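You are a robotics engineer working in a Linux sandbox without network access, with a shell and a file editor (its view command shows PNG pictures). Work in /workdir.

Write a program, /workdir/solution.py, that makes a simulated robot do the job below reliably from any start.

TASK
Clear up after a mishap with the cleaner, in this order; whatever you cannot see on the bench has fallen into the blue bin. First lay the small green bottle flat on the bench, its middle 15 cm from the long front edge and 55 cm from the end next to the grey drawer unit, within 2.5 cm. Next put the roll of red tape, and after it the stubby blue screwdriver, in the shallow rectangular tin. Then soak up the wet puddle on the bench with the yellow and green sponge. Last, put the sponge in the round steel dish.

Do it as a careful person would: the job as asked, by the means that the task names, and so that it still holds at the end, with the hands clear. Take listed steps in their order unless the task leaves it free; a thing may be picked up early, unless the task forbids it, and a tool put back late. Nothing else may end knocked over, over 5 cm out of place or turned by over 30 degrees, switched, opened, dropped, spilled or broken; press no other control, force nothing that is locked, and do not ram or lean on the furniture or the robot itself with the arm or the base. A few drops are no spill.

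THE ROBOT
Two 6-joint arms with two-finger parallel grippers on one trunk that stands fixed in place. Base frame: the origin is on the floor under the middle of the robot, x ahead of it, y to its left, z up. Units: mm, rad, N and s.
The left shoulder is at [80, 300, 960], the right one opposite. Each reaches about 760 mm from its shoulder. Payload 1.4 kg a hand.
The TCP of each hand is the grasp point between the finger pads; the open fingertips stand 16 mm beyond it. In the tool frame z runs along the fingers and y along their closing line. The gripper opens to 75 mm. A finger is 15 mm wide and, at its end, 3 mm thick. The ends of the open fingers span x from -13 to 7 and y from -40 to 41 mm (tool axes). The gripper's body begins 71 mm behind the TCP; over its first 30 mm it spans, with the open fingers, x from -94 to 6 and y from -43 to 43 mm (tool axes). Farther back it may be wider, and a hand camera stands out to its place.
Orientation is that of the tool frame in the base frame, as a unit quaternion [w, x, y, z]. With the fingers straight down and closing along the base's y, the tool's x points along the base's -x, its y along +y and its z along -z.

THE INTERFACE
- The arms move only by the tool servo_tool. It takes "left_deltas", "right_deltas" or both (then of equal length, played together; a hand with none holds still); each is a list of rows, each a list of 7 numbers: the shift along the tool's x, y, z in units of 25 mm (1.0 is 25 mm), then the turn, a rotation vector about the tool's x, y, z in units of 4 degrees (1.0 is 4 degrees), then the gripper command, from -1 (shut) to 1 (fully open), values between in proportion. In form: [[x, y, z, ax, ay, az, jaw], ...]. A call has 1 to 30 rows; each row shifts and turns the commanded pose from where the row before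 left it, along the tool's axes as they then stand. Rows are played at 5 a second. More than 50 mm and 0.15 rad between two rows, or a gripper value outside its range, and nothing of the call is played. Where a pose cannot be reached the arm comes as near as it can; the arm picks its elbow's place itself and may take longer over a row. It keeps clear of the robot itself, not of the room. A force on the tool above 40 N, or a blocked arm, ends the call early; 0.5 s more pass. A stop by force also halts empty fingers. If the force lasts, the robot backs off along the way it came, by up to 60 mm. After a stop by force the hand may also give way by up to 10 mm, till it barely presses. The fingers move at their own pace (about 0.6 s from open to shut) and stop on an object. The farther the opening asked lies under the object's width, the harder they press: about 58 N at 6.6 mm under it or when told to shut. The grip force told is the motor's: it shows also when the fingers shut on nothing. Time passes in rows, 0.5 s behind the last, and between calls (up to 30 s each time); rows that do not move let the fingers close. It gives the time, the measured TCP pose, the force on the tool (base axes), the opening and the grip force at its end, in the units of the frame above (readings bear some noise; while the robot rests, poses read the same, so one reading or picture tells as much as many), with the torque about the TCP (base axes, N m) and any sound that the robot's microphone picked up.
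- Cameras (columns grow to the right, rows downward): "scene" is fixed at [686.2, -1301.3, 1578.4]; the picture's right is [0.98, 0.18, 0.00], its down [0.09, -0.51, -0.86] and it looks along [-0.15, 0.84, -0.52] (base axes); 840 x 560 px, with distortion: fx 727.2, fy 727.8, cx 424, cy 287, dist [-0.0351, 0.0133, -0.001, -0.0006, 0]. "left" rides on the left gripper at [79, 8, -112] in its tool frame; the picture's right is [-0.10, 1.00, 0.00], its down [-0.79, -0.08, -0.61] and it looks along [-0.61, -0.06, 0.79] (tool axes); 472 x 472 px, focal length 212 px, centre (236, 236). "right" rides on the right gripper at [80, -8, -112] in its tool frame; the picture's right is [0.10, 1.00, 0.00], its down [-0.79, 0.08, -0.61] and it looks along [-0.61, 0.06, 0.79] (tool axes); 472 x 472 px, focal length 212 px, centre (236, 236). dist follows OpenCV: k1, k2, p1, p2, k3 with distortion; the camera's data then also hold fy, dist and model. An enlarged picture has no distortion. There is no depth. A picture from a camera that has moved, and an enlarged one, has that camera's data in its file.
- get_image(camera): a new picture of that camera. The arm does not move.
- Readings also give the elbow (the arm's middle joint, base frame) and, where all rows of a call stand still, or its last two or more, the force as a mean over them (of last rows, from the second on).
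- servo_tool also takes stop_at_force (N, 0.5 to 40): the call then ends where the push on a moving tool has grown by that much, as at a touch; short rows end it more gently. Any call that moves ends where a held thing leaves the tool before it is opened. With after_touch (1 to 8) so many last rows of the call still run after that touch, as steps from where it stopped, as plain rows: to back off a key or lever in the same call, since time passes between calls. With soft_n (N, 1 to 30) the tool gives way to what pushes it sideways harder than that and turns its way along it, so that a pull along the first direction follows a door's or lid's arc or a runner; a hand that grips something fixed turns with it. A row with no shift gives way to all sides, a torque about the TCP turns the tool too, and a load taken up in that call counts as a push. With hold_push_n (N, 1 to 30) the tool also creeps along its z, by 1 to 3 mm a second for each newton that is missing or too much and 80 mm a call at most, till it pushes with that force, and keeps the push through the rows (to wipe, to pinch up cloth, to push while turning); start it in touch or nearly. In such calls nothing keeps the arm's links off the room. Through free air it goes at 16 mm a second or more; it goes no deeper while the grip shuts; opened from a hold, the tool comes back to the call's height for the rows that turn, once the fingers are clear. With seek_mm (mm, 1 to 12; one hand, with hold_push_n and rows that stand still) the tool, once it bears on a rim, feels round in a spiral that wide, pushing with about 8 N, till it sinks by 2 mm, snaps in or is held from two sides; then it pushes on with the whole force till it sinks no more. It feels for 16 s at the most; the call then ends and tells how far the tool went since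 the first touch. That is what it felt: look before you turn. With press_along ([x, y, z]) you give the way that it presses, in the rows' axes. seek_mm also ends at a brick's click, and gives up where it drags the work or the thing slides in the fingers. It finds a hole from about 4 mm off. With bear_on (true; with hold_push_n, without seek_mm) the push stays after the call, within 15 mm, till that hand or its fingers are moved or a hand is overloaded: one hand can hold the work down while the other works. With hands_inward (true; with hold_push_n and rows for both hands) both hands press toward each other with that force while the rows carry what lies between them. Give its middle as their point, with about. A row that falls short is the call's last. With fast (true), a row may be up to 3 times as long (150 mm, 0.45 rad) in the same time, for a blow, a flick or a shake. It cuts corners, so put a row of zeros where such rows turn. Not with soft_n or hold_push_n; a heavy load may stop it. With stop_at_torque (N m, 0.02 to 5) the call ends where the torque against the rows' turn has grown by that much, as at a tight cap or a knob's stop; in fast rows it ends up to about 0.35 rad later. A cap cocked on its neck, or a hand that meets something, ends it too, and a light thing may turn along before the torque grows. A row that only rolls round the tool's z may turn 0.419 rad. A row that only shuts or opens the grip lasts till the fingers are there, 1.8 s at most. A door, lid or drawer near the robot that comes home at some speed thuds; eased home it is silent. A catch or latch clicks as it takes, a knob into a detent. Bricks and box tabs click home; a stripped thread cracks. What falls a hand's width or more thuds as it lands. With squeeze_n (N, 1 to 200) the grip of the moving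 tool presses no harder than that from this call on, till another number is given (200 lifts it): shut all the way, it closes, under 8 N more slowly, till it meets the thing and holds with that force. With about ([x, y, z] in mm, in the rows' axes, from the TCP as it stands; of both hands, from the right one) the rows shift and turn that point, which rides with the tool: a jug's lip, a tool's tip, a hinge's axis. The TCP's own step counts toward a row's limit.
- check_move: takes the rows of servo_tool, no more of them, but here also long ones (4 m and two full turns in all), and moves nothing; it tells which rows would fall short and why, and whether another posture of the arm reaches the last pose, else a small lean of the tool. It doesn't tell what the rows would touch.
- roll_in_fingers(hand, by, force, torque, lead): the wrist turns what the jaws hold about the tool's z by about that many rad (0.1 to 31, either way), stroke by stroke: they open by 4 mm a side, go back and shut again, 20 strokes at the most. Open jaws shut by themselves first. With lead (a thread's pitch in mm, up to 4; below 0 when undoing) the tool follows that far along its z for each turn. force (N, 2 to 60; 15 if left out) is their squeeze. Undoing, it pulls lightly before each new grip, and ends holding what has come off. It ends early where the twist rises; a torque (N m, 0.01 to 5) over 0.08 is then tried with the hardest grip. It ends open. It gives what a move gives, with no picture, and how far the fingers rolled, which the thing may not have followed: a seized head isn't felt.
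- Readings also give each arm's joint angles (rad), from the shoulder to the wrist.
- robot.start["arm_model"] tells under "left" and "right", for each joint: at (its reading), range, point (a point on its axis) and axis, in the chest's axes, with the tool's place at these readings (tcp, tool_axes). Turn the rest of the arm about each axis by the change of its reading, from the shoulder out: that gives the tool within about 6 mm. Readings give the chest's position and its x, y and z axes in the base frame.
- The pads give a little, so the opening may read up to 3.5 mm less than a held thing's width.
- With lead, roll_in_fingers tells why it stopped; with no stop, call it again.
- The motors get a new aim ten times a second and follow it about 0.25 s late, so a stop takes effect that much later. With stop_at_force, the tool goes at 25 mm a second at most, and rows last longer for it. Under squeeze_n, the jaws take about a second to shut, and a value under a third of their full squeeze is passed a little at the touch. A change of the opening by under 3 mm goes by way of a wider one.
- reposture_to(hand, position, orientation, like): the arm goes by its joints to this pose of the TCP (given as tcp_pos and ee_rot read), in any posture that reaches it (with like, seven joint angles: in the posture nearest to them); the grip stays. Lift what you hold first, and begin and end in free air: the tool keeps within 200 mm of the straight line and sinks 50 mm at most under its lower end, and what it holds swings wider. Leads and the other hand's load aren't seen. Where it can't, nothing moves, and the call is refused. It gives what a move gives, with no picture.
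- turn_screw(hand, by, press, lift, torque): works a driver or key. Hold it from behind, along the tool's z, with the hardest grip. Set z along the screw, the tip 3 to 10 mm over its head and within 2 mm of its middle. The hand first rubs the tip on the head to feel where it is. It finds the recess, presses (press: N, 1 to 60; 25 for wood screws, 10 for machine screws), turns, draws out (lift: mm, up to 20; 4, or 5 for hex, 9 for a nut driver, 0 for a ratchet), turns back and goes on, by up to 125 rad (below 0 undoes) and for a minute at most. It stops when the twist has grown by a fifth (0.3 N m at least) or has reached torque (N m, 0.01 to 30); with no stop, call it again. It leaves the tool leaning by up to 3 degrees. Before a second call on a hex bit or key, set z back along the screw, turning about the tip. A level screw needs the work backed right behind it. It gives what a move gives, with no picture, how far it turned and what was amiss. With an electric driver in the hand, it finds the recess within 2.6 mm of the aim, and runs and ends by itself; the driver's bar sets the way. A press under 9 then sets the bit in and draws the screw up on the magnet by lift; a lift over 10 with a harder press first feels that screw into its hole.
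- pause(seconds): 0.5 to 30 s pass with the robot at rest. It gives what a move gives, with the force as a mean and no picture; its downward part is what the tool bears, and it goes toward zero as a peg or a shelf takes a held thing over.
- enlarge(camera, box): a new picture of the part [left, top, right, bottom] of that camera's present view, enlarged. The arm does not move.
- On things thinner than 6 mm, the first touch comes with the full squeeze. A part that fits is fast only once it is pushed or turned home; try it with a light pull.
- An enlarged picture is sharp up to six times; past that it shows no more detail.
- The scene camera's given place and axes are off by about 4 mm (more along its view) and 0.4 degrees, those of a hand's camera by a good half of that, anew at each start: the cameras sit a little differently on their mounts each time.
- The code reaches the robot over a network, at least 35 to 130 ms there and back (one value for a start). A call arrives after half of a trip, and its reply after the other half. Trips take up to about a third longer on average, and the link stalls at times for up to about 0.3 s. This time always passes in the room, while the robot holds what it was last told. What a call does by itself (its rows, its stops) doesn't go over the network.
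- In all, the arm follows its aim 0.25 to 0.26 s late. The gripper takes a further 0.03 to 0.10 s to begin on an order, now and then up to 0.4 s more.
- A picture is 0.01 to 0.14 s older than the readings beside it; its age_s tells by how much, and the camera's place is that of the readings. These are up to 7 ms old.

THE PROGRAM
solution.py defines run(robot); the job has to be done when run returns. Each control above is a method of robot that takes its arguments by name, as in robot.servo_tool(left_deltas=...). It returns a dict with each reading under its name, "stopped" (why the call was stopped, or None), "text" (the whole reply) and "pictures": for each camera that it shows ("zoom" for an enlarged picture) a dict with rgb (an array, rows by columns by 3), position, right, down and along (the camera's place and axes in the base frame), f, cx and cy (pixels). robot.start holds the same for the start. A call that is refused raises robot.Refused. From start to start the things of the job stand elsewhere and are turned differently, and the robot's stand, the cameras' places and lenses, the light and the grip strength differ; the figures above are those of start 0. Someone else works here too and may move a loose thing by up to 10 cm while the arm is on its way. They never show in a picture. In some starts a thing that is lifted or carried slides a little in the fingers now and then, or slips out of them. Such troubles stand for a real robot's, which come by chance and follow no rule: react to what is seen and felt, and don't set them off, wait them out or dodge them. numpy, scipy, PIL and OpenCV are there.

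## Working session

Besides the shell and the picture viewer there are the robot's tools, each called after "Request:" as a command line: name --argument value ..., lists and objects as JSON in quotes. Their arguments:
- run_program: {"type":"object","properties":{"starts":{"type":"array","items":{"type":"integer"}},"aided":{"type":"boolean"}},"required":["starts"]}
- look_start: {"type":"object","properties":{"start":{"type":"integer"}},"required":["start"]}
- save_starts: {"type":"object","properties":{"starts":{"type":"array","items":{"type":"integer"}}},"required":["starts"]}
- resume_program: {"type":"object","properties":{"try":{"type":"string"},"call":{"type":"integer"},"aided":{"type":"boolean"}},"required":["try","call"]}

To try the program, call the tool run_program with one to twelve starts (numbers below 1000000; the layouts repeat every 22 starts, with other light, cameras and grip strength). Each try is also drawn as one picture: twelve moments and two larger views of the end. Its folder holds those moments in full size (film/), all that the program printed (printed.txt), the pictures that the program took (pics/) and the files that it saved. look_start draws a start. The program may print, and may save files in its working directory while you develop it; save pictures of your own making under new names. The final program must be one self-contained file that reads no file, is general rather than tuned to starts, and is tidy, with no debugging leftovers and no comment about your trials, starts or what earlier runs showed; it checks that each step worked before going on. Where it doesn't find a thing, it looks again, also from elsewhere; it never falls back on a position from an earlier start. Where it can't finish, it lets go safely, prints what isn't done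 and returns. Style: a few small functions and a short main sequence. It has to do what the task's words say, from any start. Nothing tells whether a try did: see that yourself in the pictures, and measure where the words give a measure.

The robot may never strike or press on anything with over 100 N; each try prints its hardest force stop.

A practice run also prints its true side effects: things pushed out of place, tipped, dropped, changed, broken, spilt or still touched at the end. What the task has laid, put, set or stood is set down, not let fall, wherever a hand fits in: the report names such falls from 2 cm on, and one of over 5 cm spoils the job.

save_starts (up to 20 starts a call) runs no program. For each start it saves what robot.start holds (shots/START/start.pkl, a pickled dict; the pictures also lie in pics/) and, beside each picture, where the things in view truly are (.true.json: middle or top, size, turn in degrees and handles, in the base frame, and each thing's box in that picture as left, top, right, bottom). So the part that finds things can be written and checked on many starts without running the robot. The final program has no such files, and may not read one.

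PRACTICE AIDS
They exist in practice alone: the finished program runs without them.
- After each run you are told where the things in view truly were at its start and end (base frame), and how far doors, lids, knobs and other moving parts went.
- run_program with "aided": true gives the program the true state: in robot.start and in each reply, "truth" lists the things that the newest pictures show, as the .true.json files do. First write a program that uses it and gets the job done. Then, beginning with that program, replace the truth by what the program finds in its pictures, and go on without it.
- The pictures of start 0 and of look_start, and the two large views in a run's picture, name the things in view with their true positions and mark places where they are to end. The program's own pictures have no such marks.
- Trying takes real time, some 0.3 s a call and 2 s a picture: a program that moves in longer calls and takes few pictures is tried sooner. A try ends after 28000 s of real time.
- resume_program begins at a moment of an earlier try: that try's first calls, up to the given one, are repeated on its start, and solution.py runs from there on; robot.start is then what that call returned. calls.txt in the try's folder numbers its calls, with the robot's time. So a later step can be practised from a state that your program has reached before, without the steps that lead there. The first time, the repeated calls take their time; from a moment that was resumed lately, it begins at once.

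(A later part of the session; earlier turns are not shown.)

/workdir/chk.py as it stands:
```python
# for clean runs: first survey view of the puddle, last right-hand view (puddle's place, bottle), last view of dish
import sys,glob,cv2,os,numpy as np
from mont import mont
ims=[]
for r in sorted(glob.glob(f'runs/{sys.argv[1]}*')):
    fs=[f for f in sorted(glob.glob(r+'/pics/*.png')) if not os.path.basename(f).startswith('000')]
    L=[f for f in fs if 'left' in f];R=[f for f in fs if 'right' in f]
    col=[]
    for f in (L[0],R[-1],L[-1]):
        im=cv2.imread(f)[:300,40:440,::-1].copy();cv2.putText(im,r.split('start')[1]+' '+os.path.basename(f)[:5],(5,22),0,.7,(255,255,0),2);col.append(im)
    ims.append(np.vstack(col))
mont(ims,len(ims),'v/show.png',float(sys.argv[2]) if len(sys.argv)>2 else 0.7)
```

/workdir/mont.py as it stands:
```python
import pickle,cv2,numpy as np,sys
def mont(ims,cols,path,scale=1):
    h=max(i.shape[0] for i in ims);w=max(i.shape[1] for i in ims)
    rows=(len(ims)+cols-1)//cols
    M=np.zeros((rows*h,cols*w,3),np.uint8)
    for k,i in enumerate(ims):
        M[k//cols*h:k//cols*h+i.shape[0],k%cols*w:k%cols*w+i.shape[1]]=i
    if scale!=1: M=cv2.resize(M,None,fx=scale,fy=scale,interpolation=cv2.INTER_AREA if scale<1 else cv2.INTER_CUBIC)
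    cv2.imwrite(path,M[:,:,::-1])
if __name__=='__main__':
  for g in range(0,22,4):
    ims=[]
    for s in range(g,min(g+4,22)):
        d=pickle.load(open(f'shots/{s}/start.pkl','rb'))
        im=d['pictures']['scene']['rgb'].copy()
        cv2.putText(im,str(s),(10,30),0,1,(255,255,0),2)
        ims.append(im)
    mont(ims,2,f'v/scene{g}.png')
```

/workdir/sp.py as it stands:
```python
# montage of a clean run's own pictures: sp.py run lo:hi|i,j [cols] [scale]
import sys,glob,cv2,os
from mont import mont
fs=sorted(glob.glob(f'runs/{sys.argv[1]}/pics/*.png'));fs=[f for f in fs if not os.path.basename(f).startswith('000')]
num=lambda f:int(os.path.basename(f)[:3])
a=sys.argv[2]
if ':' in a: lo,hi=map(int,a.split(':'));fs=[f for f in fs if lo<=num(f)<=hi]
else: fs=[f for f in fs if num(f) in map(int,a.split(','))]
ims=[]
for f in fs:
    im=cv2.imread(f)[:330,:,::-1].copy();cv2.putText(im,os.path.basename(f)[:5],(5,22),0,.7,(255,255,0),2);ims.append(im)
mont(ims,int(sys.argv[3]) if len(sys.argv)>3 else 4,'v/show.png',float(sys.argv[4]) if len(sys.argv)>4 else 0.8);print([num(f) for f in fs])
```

View /workdir/v/chk034.png

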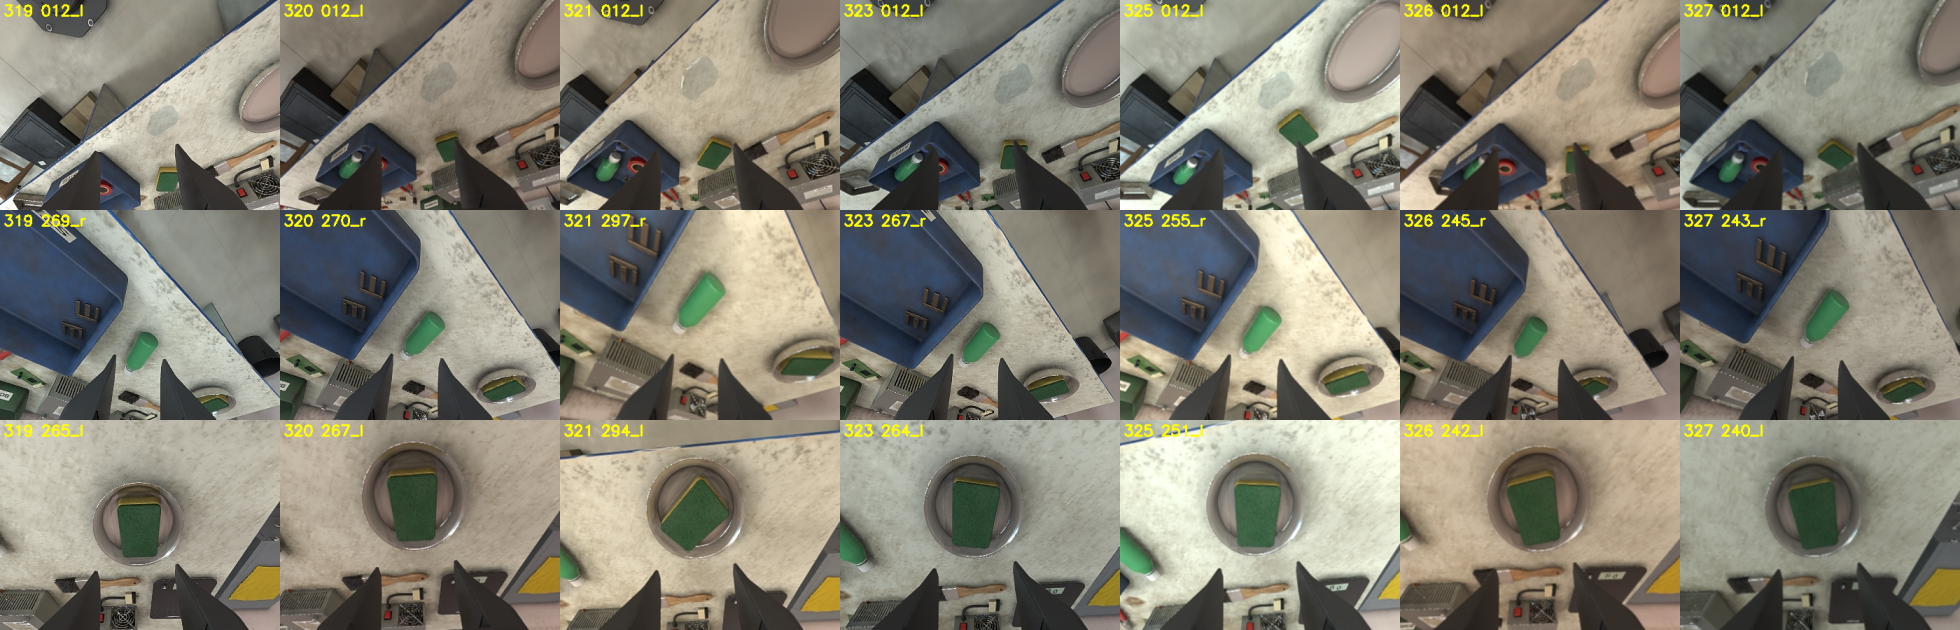

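View /workdir/v/show.png

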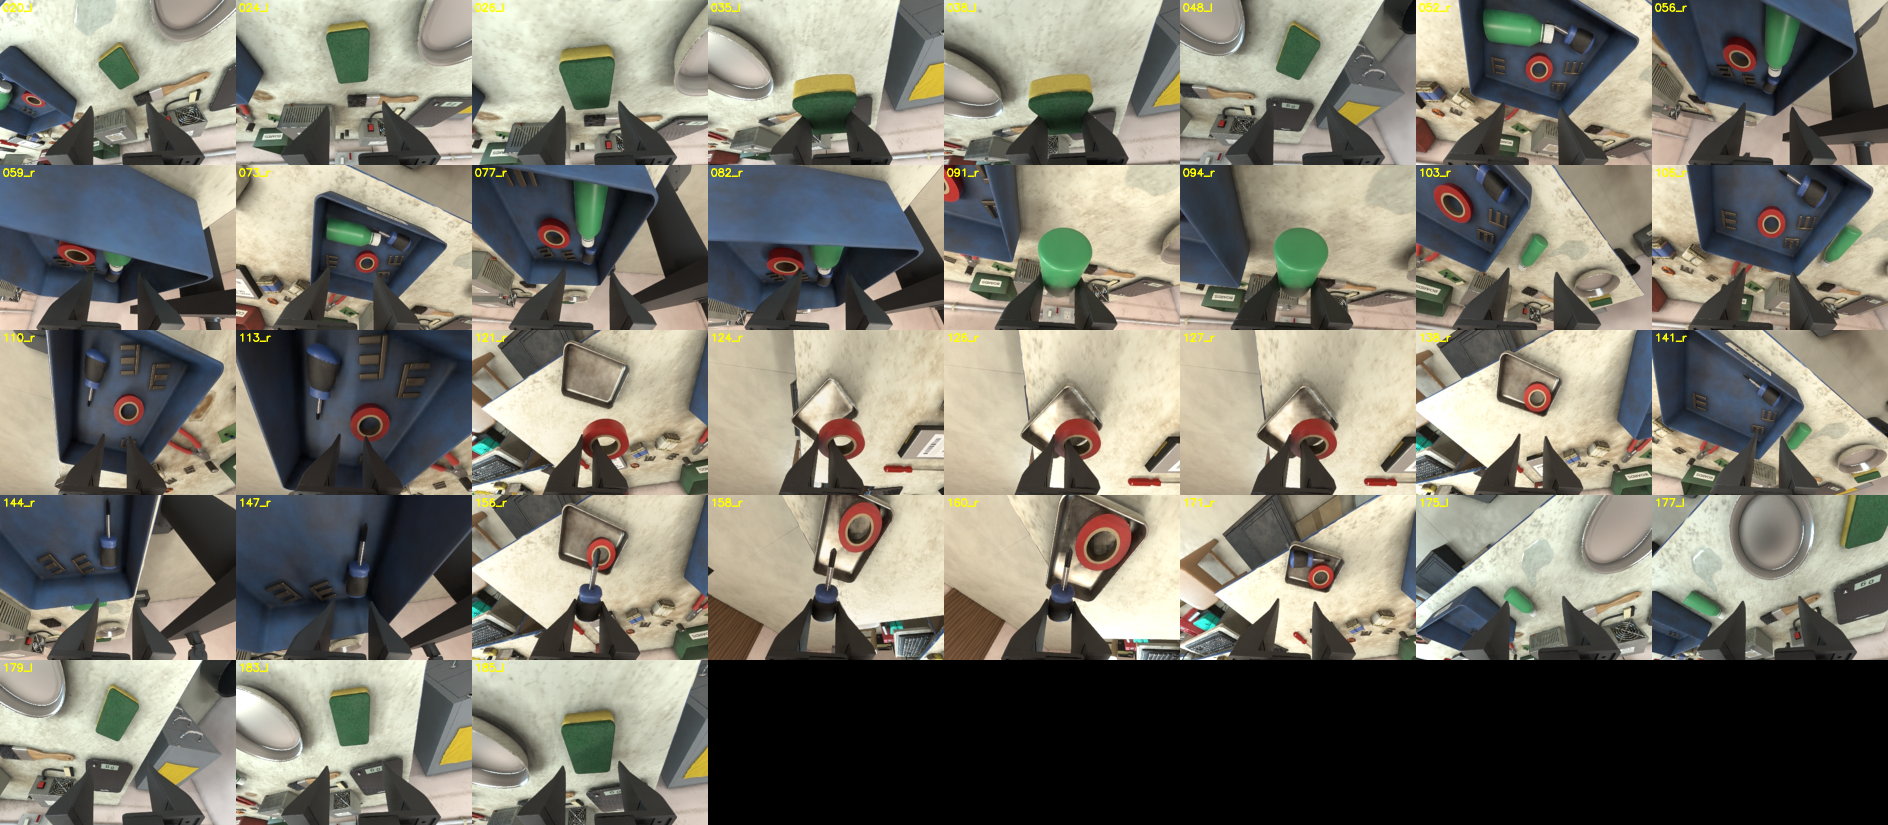

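Request:
run_program --starts '[328,51203,77418,190006,402217,650931,888124]'

```text
start 328: the program ran to its end; ended at 404 s after 235 calls; force stops 0; side effects: none; picture: runs/035_start328/film.png
truly, at the start (base frame, mm): cleaner bottle middle [434.0, -179.0, 786.0], turned -166.0 degrees; wide bench top top [550.0, -70.0, 760.0], turned -90.0 degrees; insulating tape middle [491.0, -118.0, 773.0], turned -90.0 degrees; cleaner tin middle [408.0, -447.0, 776.0], turned -29.0 degrees; stubby screwdriver middle [410.0, -90.0, 780.0], turned -90.0 degrees; sponge middle [588.0, 97.0, 776.0]; screw dish middle [517.0, 444.0, 781.0], turned -7.0 degrees; bottle cap middle [421.0, -129.0, 786.0], turned -166.0 degrees; steel bin middle [470.0, -130.0, 802.0], turned -90.0 degrees; copper coil middle [652.0, -310.0, 778.0], turned -125.0 degrees; choke core middle [656.0, -297.0, 778.0], turned -125.0 degrees; dust brush middle [650.0, 280.0, 768.0], turned -86.0 degrees; copper coil middle [666.0, -289.0, 778.0], turned -125.0 degrees; core offcut middle [464.0, -40.0, 767.0], turned 109.0 degrees; copper coil middle [665.0, -379.0, 778.0], turned -70.0 degrees; choke core middle [665.0, -392.0, 778.0], turned -70.0 degrees
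truly, at the end (base frame, mm): cleaner bottle middle [489.0, 87.0, 782.0], turned 105.0 degrees; wide bench top top [550.0, -70.0, 760.0], turned -90.0 degrees; insulating tape middle [385.0, -413.0, 773.0], turned 166.0 degrees; cleaner tin middle [404.0, -437.0, 776.0], turned -31.0 degrees; stubby screwdriver middle [408.0, -453.0, 788.0], turned 134.0 degrees; sponge middle [521.0, 455.0, 790.0]; screw dish middle [517.0, 444.0, 781.0], turned -7.0 degrees; scrap scale tare button middle [654.0, 460.0, 779.0], slid to -0.0 (shut 0.0, open 2.0); choke core middle [665.0, -392.0, 778.0], turned -70.0 degrees; core offcut middle [525.0, -211.0, 767.0], turned 9.0 degrees; copper coil middle [665.0, -379.0, 778.0], turned -70.0 degrees; copper coil middle [673.0, -402.0, 778.0], turned -70.0 degrees; copper coil middle [652.0, -310.0, 778.0], turned -125.0 degrees; choke core middle [656.0, -297.0, 778.0], turned -125.0 degrees; steel yoke middle [694.0, -381.0, 778.0], turned -70.0 degrees; dust brush middle [650.0, 280.0, 768.0], turned -86.0 degrees
truly, parts that move: supply rocker switch turns from -11 (shut) to 11 (open) degrees: -11 at the start, -11 to -11 on the way, -11 at the end; scrap scale tare button slides from 0 (shut) to 2 (open) mm: -0 at the start, -0 to -0 on the way, -0 at the end; supply fan wheel turns from 0 (shut) to 360 (open) degrees: 0 at the start, 0 to 0 on the way, 0 at the end
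Trying again, because the tape is not where it was.

start 51203: the program ran to its end; ended at 403 s after 219 calls; force stops 0; side effects: none; picture: runs/035_start51203/film.png
truly, at the start (base frame, mm): cleaner bottle middle [434.0, -229.0, 786.0], turned -166.0 degrees; insulating tape middle [491.0, -168.0, 773.0], turned -90.0 degrees; cleaner tin middle [480.0, -546.0, 776.0], turned -68.0 degrees; stubby screwdriver middle [410.0, -140.0, 780.0], turned -90.0 degrees; sponge middle [596.0, 52.0, 776.0]; screw dish middle [496.0, 314.0, 781.0], turned -58.0 degrees; bottle cap middle [421.0, -179.0, 786.0], turned -166.0 degrees; steel bin middle [470.0, -180.0, 802.0], turned -90.0 degrees; core offcut middle [525.0, -261.0, 767.0], turned 8.0 degrees; core offcut middle [464.0, -90.0, 767.0], turned 109.0 degrees; core offcut middle [524.0, -96.0, 767.0], turned -71.0 degrees; choke core middle [656.0, -347.0, 778.0], turned -125.0 degrees; copper coil middle [652.0, -360.0, 778.0], turned -125.0 degrees; dust brush middle [650.0, 230.0, 768.0], turned -86.0 degrees; copper coil middle [666.0, -339.0, 778.0], turned -125.0 degrees; steel yoke middle [681.0, -365.0, 778.0], turned -125.0 degrees
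truly, at the end (base frame, mm): cleaner bottle middle [487.0, 26.0, 781.0], turned 99.0 degrees; wide bench top top [550.0, -120.0, 760.0], turned -90.0 degrees; insulating tape middle [477.0, -581.0, 773.0], turned -146.0 degrees; cleaner tin middle [481.0, -550.0, 776.0], turned -73.0 degrees; stubby screwdriver middle [484.0, -536.0, 788.0], turned -99.0 degrees; sponge middle [498.0, 314.0, 790.0]; screw dish middle [496.0, 314.0, 781.0], turned -58.0 degrees; core offcut middle [525.0, -261.0, 767.0], turned 8.0 degrees; steel bin middle [470.0, -180.0, 802.0], turned -90.0 degrees; copper coil middle [652.0, -360.0, 778.0], turned -125.0 degrees; choke core middle [665.0, -442.0, 778.0], turned -70.0 degrees; choke core middle [656.0, -347.0, 778.0], turned -125.0 degrees; copper coil middle [665.0, -429.0, 778.0], turned -70.0 degrees; copper coil middle [673.0, -452.0, 778.0], turned -70.0 degrees; copper coil middle [666.0, -339.0, 778.0], turned -125.0 degrees; steel yoke middle [681.0, -365.0, 778.0], turned -125.0 degrees
truly, parts that move: scrap scale tare button slides from 0 (shut) to 2 (open) mm: -0 at the start, -0 to -0 on the way, -0 at the end; supply rocker switch turns from -11 (shut) to 11 (open) degrees: -11 at the start, -11 to -11 on the way, -11 at the end; supply fan wheel turns from 0 (shut) to 360 (open) degrees: 0 at the start, 0 to 0 on the way, 0 at the end

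start 77418: the program ran to its end; ended at 403 s after 242 calls; force stops 0; side effects: none; picture: runs/035_start77418/film.png
truly, at the start (base frame, mm): cleaner bottle middle [534.0, -229.0, 786.0], turned -166.0 degrees; insulating tape middle [591.0, -168.0, 773.0], turned -90.0 degrees; cleaner tin middle [603.0, -484.0, 776.0], turned -100.0 degrees; stubby screwdriver middle [510.0, -140.0, 780.0], turned -90.0 degrees; sponge middle [658.0, 113.0, 776.0]; screw dish middle [616.0, 317.0, 781.0], turned -5.0 degrees; bottle cap middle [521.0, -179.0, 786.0], turned -166.0 degrees; steel bin middle [570.0, -180.0, 802.0], turned -90.0 degrees; core offcut middle [625.0, -261.0, 767.0], turned 8.0 degrees; core offcut middle [564.0, -90.0, 767.0], turned 109.0 degrees; copper coil middle [752.0, -360.0, 778.0], turned -125.0 degrees; dust brush middle [750.0, 230.0, 768.0], turned -86.0 degrees; copper coil middle [766.0, -339.0, 778.0], turned -125.0 degrees; copper coil middle [765.0, -429.0, 778.0], turned -70.0 degrees; steel yoke middle [781.0, -365.0, 778.0], turned -125.0 degrees; choke core middle [765.0, -442.0, 778.0], turned -70.0 degrees
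truly, at the end (base frame, mm): cleaner bottle middle [582.0, 27.0, 782.0], turned 95.0 degrees; wide bench top top [650.0, -120.0, 760.0], turned -90.0 degrees; insulating tape middle [592.0, -453.0, 773.0], turned -139.0 degrees; cleaner tin middle [602.0, -482.0, 776.0], turned -95.0 degrees; stubby screwdriver middle [609.0, -490.0, 788.0], turned 104.0 degrees; sponge middle [619.0, 314.0, 790.0]; screw dish middle [616.0, 317.0, 781.0], turned -5.0 degrees; core offcut middle [625.0, -261.0, 767.0], turned 8.0 degrees; steel bin middle [570.0, -180.0, 802.0], turned -90.0 degrees; copper coil middle [752.0, -360.0, 778.0], turned -125.0 degrees; choke core middle [765.0, -442.0, 778.0], turned -70.0 degrees; choke core middle [756.0, -347.0, 778.0], turned -125.0 degrees; copper coil middle [765.0, -429.0, 778.0], turned -70.0 degrees; copper coil middle [773.0, -452.0, 778.0], turned -70.0 degrees; copper coil middle [766.0, -339.0, 778.0], turned -125.0 degrees; steel yoke middle [781.0, -365.0, 778.0], turned -125.0 degrees
truly, parts that move: scrap scale tare button slides from 0 (shut) to 2 (open) mm: -0 at the start, -0 to -0 on the way, -0 at the end; supply rocker switch turns from -11 (shut) to 11 (open) degrees: -11 at the start, -11 to -11 on the way, -11 at the end; supply fan wheel turns from 0 (shut) to 360 (open) degrees: 0 at the start, 0 to 0 on the way, 0 at the end; dead supply fan wheel turns from 0 (shut) to 360 (open) degrees: 0 at the start, 0 to 0 on the way, 0 at the end
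Trying again, because the sponge had to be drawn to a better place.

start 190006: the program ran to its end; ended at 377 s after 225 calls; force stops 0; side effects: none; picture: runs/035_start190006/film.png
truly, at the start (base frame, mm): cleaner bottle middle [534.0, -229.0, 786.0], turned -166.0 degrees; wide bench top top [650.0, -120.0, 760.0], turned -90.0 degrees; insulating tape middle [591.0, -168.0, 773.0], turned -90.0 degrees; cleaner tin middle [515.0, -372.0, 776.0], turned 171.0 degrees; stubby screwdriver middle [510.0, -140.0, 780.0], turned -90.0 degrees; sponge middle [642.0, 110.0, 776.0]; screw dish middle [586.0, 382.0, 781.0], turned 98.0 degrees; bottle cap middle [521.0, -179.0, 786.0], turned -166.0 degrees; steel bin middle [570.0, -180.0, 802.0], turned -90.0 degrees; core offcut middle [625.0, -261.0, 767.0], turned 8.0 degrees; core offcut middle [564.0, -90.0, 767.0], turned 109.0 degrees; core offcut middle [624.0, -96.0, 767.0], turned -71.0 degrees; choke core middle [756.0, -347.0, 778.0], turned -125.0 degrees; copper coil middle [752.0, -360.0, 778.0], turned -125.0 degrees; dust brush middle [750.0, 230.0, 768.0], turned -86.0 degrees; copper coil middle [766.0, -339.0, 778.0], turned -125.0 degrees
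truly, at the end (base frame, mm): cleaner bottle middle [584.0, 30.0, 782.0], turned 110.0 degrees; wide bench top top [650.0, -120.0, 760.0], turned -90.0 degrees; insulating tape middle [496.0, -357.0, 773.0], turned 103.0 degrees; cleaner tin middle [519.0, -373.0, 776.0], turned 171.0 degrees; stubby screwdriver middle [532.0, -377.0, 788.0], turned 150.0 degrees; sponge middle [589.0, 384.0, 790.0]; screw dish middle [586.0, 382.0, 781.0], turned 98.0 degrees; core offcut middle [625.0, -261.0, 767.0], turned 8.0 degrees; steel bin middle [570.0, -180.0, 802.0], turned -90.0 degrees; copper coil middle [752.0, -360.0, 778.0], turned -125.0 degrees; scrap scale tare button middle [754.0, 410.0, 779.0], slid to -0.0 (shut 0.0, open 2.0); choke core middle [756.0, -347.0, 778.0], turned -125.0 degrees; choke core middle [765.0, -442.0, 778.0], turned -70.0 degrees; copper coil middle [765.0, -429.0, 778.0], turned -70.0 degrees; copper coil middle [766.0, -339.0, 778.0], turned -125.0 degrees; copper coil middle [773.0, -452.0, 778.0], turned -70.0 degrees
truly, parts that move: scrap scale tare button slides from 0 (shut) to 2 (open) mm: -0 at the start, -0 to -0 on the way, -0 at the end; supply rocker switch turns from -11 (shut) to 11 (open) degrees: -11 at the start, -11 to -11 on the way, -11 at the end; supply fan wheel turns from 0 (shut) to 360 (open) degrees: 0 at the start, 0 to 0 on the way, 0 at the end

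start 402217: the program ran to its end; ended at 398 s after 207 calls; force stops 0; side effects: none; picture: runs/035_start402217/film.png
truly, at the start (base frame, mm): cleaner bottle middle [434.0, -229.0, 786.0], turned -166.0 degrees; wide bench top top [550.0, -120.0, 760.0], turned -90.0 degrees; insulating tape middle [491.0, -168.0, 773.0], turned -90.0 degrees; cleaner tin middle [423.0, -523.0, 776.0], turned 92.0 degrees; stubby screwdriver middle [410.0, -140.0, 780.0], turned -90.0 degrees; sponge middle [584.0, 48.0, 776.0]; screw dish middle [412.0, 316.0, 781.0], turned 148.0 degrees; bottle cap middle [421.0, -179.0, 786.0], turned -166.0 degrees; steel bin middle [470.0, -180.0, 802.0], turned -90.0 degrees; core offcut middle [525.0, -261.0, 767.0], turned 8.0 degrees; core offcut middle [464.0, -90.0, 767.0], turned 109.0 degrees; core offcut middle [524.0, -96.0, 767.0], turned -71.0 degrees; choke core middle [656.0, -347.0, 778.0], turned -125.0 degrees; copper coil middle [652.0, -360.0, 778.0], turned -125.0 degrees; dust brush middle [650.0, 230.0, 768.0], turned -86.0 degrees; copper coil middle [666.0, -339.0, 778.0], turned -125.0 degrees
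truly, at the end (base frame, mm): cleaner bottle middle [486.0, 28.0, 782.0], turned 100.0 degrees; wide bench top top [550.0, -120.0, 760.0], turned -90.0 degrees; insulating tape middle [433.0, -490.0, 773.0], turned -70.0 degrees; cleaner tin middle [421.0, -519.0, 776.0], turned 91.0 degrees; stubby screwdriver middle [421.0, -534.0, 788.0], turned 60.0 degrees; sponge middle [413.0, 315.0, 790.0]; screw dish middle [412.0, 316.0, 781.0], turned 148.0 degrees; core offcut middle [525.0, -261.0, 767.0], turned 9.0 degrees; scrap scale tare button middle [654.0, 410.0, 779.0], slid to -0.0 (shut 0.0, open 2.0); choke core middle [665.0, -442.0, 778.0], turned -70.0 degrees; copper coil middle [652.0, -360.0, 778.0], turned -125.0 degrees; copper coil middle [665.0, -429.0, 778.0], turned -70.0 degrees; steel bin middle [470.0, -180.0, 802.0], turned -90.0 degrees; choke core middle [656.0, -347.0, 778.0], turned -125.0 degrees; copper coil middle [673.0, -452.0, 778.0], turned -70.0 degrees; copper coil middle [666.0, -339.0, 778.0], turned -125.0 degrees
truly, parts that move: scrap scale tare button slides from 0 (shut) to 2 (open) mm: -0 at the start, -0 to -0 on the way, -0 at the end; supply rocker switch turns from -11 (shut) to 11 (open) degrees: -11 at the start, -11 to -11 on the way, -11 at the end; supply fan wheel turns from 0 (shut) to 360 (open) degrees: 0 at the start, 0 to 0 on the way, 0 at the end

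start 650931: the program ran to its end; ended at 342 s after 183 calls; force stops 0; side effects: none; picture: runs/035_start650931/film.png
truly, at the start (base frame, mm): cleaner bottle middle [484.0, -229.0, 786.0], turned -166.0 degrees; insulating tape middle [541.0, -168.0, 773.0], turned -90.0 degrees; cleaner tin middle [439.0, -505.0, 776.0], turned -131.0 degrees; stubby screwdriver middle [460.0, -140.0, 780.0], turned -90.0 degrees; sponge middle [564.0, 123.0, 776.0]; screw dish middle [482.0, 284.0, 781.0], turned 156.0 degrees; bottle cap middle [471.0, -179.0, 786.0], turned -166.0 degrees; steel bin middle [520.0, -180.0, 802.0], turned -90.0 degrees; core offcut middle [575.0, -261.0, 767.0], turned 8.0 degrees; core offcut middle [514.0, -90.0, 767.0], turned 109.0 degrees; copper coil middle [702.0, -360.0, 778.0], turned -125.0 degrees; dust brush middle [700.0, 230.0, 768.0], turned -86.0 degrees; copper coil middle [716.0, -339.0, 778.0], turned -125.0 degrees; steel yoke middle [731.0, -365.0, 778.0], turned -125.0 degrees; copper coil middle [715.0, -429.0, 778.0], turned -70.0 degrees; choke core middle [715.0, -442.0, 778.0], turned -70.0 degrees
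truly, at the end (base frame, mm): cleaner bottle middle [530.0, 40.0, 781.0], turned 105.0 degrees; wide bench top top [600.0, -120.0, 760.0], turned -90.0 degrees; insulating tape middle [465.0, -488.0, 773.0], turned -102.0 degrees; cleaner tin middle [441.0, -504.0, 776.0], turned -130.0 degrees; stubby screwdriver middle [432.0, -516.0, 788.0], turned 21.0 degrees; sponge middle [487.0, 283.0, 790.0]; screw dish middle [482.0, 284.0, 781.0], turned 156.0 degrees; core offcut middle [575.0, -261.0, 767.0], turned 9.0 degrees; steel bin middle [520.0, -180.0, 802.0], turned -90.0 degrees; copper coil middle [702.0, -360.0, 778.0], turned -125.0 degrees; choke core middle [715.0, -442.0, 778.0], turned -70.0 degrees; choke core middle [706.0, -347.0, 778.0], turned -125.0 degrees; copper coil middle [715.0, -429.0, 778.0], turned -70.0 degrees; copper coil middle [723.0, -452.0, 778.0], turned -70.0 degrees; copper coil middle [716.0, -339.0, 778.0], turned -125.0 degrees; steel yoke middle [731.0, -365.0, 778.0], turned -125.0 degrees
truly, parts that move: scrap scale tare button slides from 0 (shut) to 2 (open) mm: -0 at the start, -0 to -0 on the way, -0 at the end; supply rocker switch turns from -11 (shut) to 11 (open) degrees: -11 at the start, -11 to -11 on the way, -11 at the end; supply fan wheel turns from 0 (shut) to 360 (open) degrees: 0 at the start, 0 to 0 on the way, 0 at the end

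start 888124: the program ran to its end; ended at 417 s after 227 calls; force stops 0; side effects: none; picture: runs/035_start888124/film.png
truly, at the start (base frame, mm): cleaner bottle middle [484.0, -179.0, 786.0], turned -166.0 degrees; insulating tape middle [541.0, -118.0, 773.0], turned -90.0 degrees; cleaner tin middle [473.0, -377.0, 776.0], turned 173.0 degrees; stubby screwdriver middle [460.0, -90.0, 780.0], turned -90.0 degrees; sponge middle [644.0, 67.0, 776.0]; screw dish middle [528.0, 433.0, 781.0], turned 171.0 degrees; bottle cap middle [471.0, -129.0, 786.0], turned -166.0 degrees; core offcut middle [575.0, -211.0, 767.0], turned 8.0 degrees; steel bin middle [520.0, -130.0, 802.0], turned -90.0 degrees; core offcut middle [514.0, -40.0, 767.0], turned 109.0 degrees; copper coil middle [702.0, -310.0, 778.0], turned -125.0 degrees; choke core middle [706.0, -297.0, 778.0], turned -125.0 degrees; dust brush middle [700.0, 280.0, 768.0], turned -86.0 degrees; core offcut middle [574.0, -46.0, 767.0], turned -71.0 degrees; copper coil middle [716.0, -289.0, 778.0], turned -125.0 degrees; copper coil middle [715.0, -379.0, 778.0], turned -70.0 degrees
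truly, at the end (base frame, mm): cleaner bottle middle [536.0, 78.0, 782.0], turned 100.0 degrees; insulating tape middle [448.0, -390.0, 773.0], turned 71.0 degrees; cleaner tin middle [475.0, -379.0, 776.0], turned 175.0 degrees; stubby screwdriver middle [488.0, -371.0, 788.0], turned -159.0 degrees; sponge middle [531.0, 431.0, 790.0]; screw dish middle [528.0, 433.0, 781.0], turned 172.0 degrees; scrap scale tare button middle [704.0, 460.0, 779.0], slid to -0.0 (shut 0.0, open 2.0); choke core middle [715.0, -392.0, 778.0], turned -70.0 degrees; copper coil middle [715.0, -379.0, 778.0], turned -70.0 degrees; copper coil middle [723.0, -402.0, 778.0], turned -70.0 degrees; copper coil middle [702.0, -310.0, 778.0], turned -125.0 degrees; steel bin middle [520.0, -129.0, 802.0], turned -90.0 degrees; choke core middle [706.0, -297.0, 778.0], turned -125.0 degrees; dust brush middle [700.0, 280.0, 768.0], turned -86.0 degrees; copper coil middle [716.0, -289.0, 778.0], turned -125.0 degrees; steel yoke middle [744.0, -381.0, 778.0], turned -70.0 degrees
truly, parts that move: scrap scale tare button slides from 0 (shut) to 2 (open) mm: -0 at the start, -0 to -0 on the way, -0 at the end; supply rocker switch turns from -11 (shut) to 11 (open) degrees: -11 at the start, -11 to -11 on the way, -11 at the end; dead supply fan wheel turns from 0 (shut) to 360 (open) degrees: 0 at the start, 0 to 0 on the way, 0 at the end; supply fan wheel turns from 0 (shut) to 360 (open) degrees: 0 at the start, 0 to 0 on the way, 0 at the end
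Trying again, because the right arm was stopped: stopped in row 6 (right hand): the held thing left the tool; the commanded pose is now the measured one.
Trying again, because the screwdriver had to be drawn to a better place.
```

```bash
cd /workdir; python3 chk.py 035; cp v/show.png v/chk035.png; python3 sp.py 035_start888124 100:200 8 0.5; cmp solution.py runs/035_start328/solution.py && echo same
```

```text
[100, 109, 112, 114, 115, 129, 131, 135, 137, 152, 155, 165, 169, 171, 179, 181, 183, 194, 198, 200]
same
```

View /workdir/v/chk035.png

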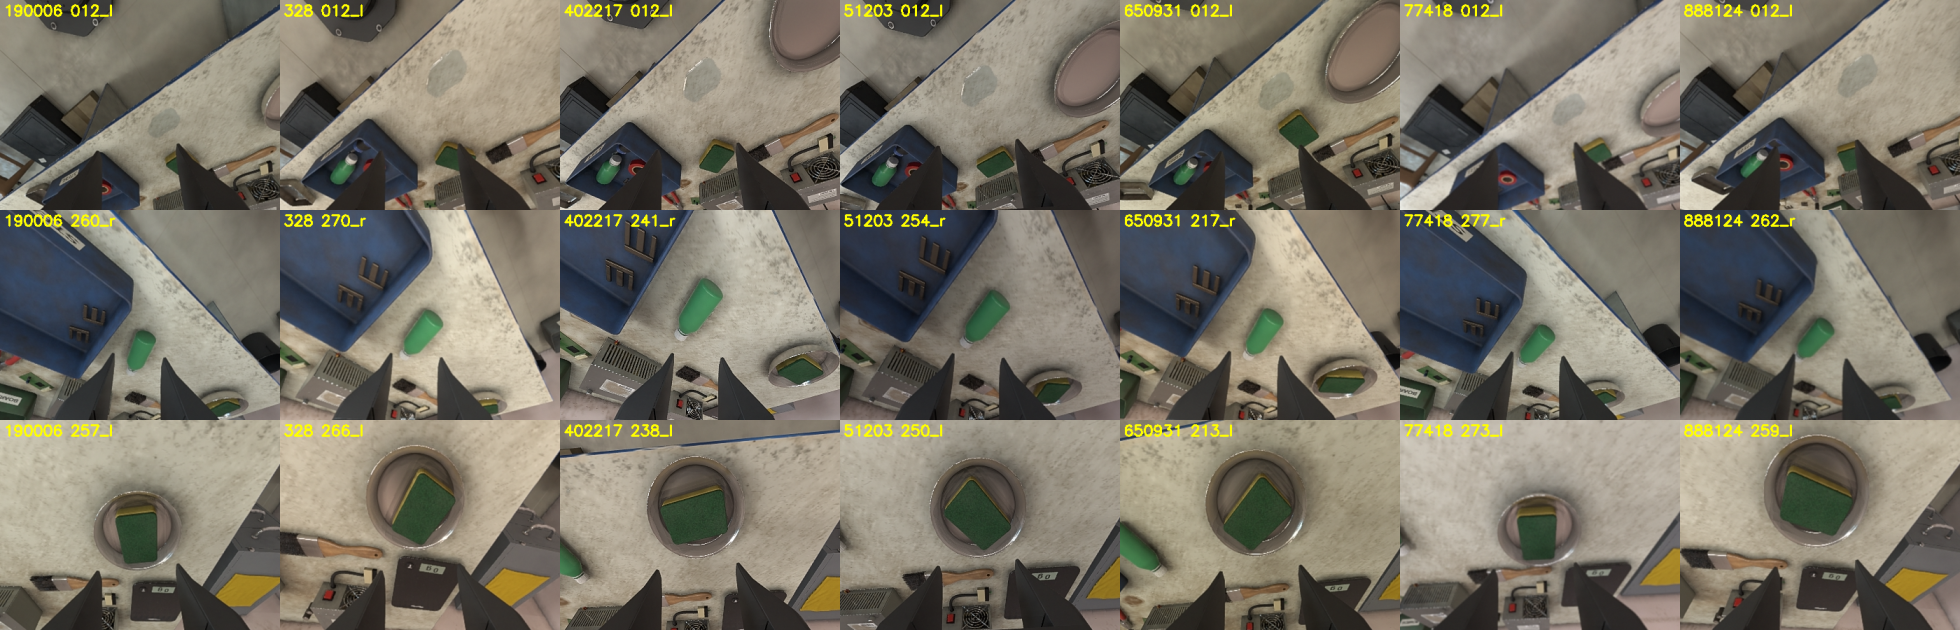

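View /workdir/v/show.png

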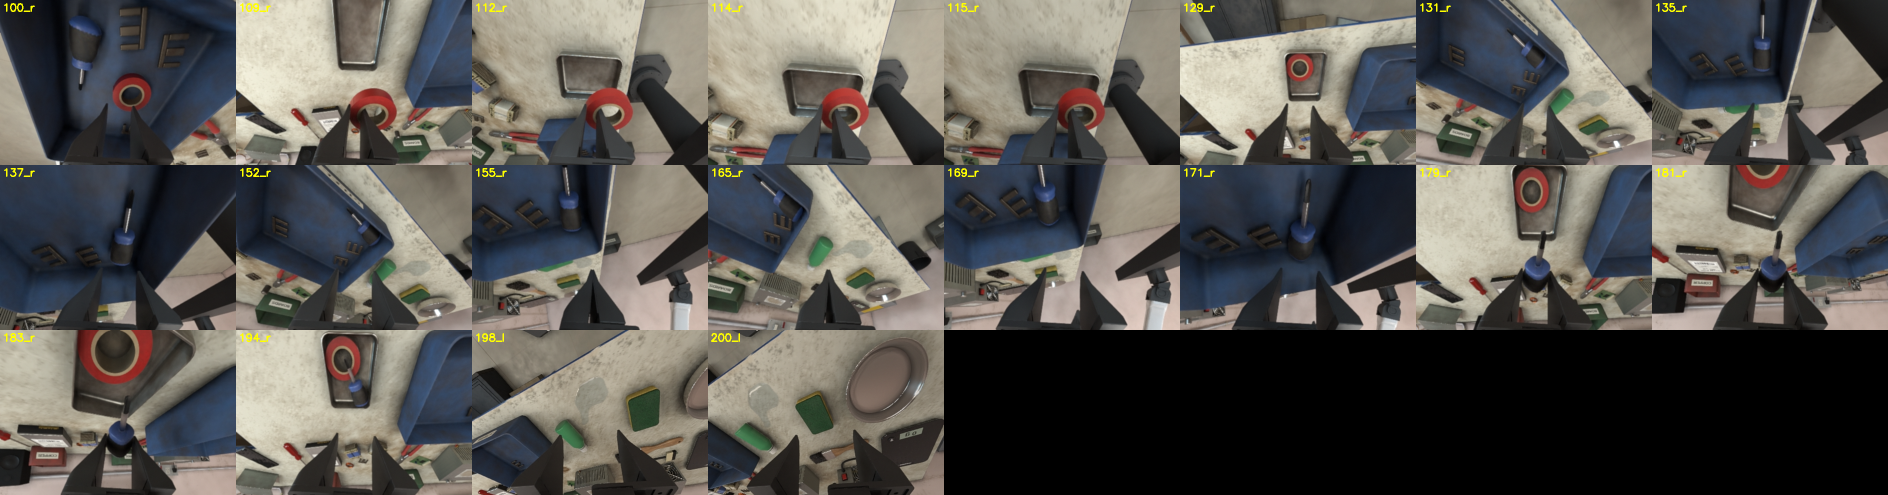

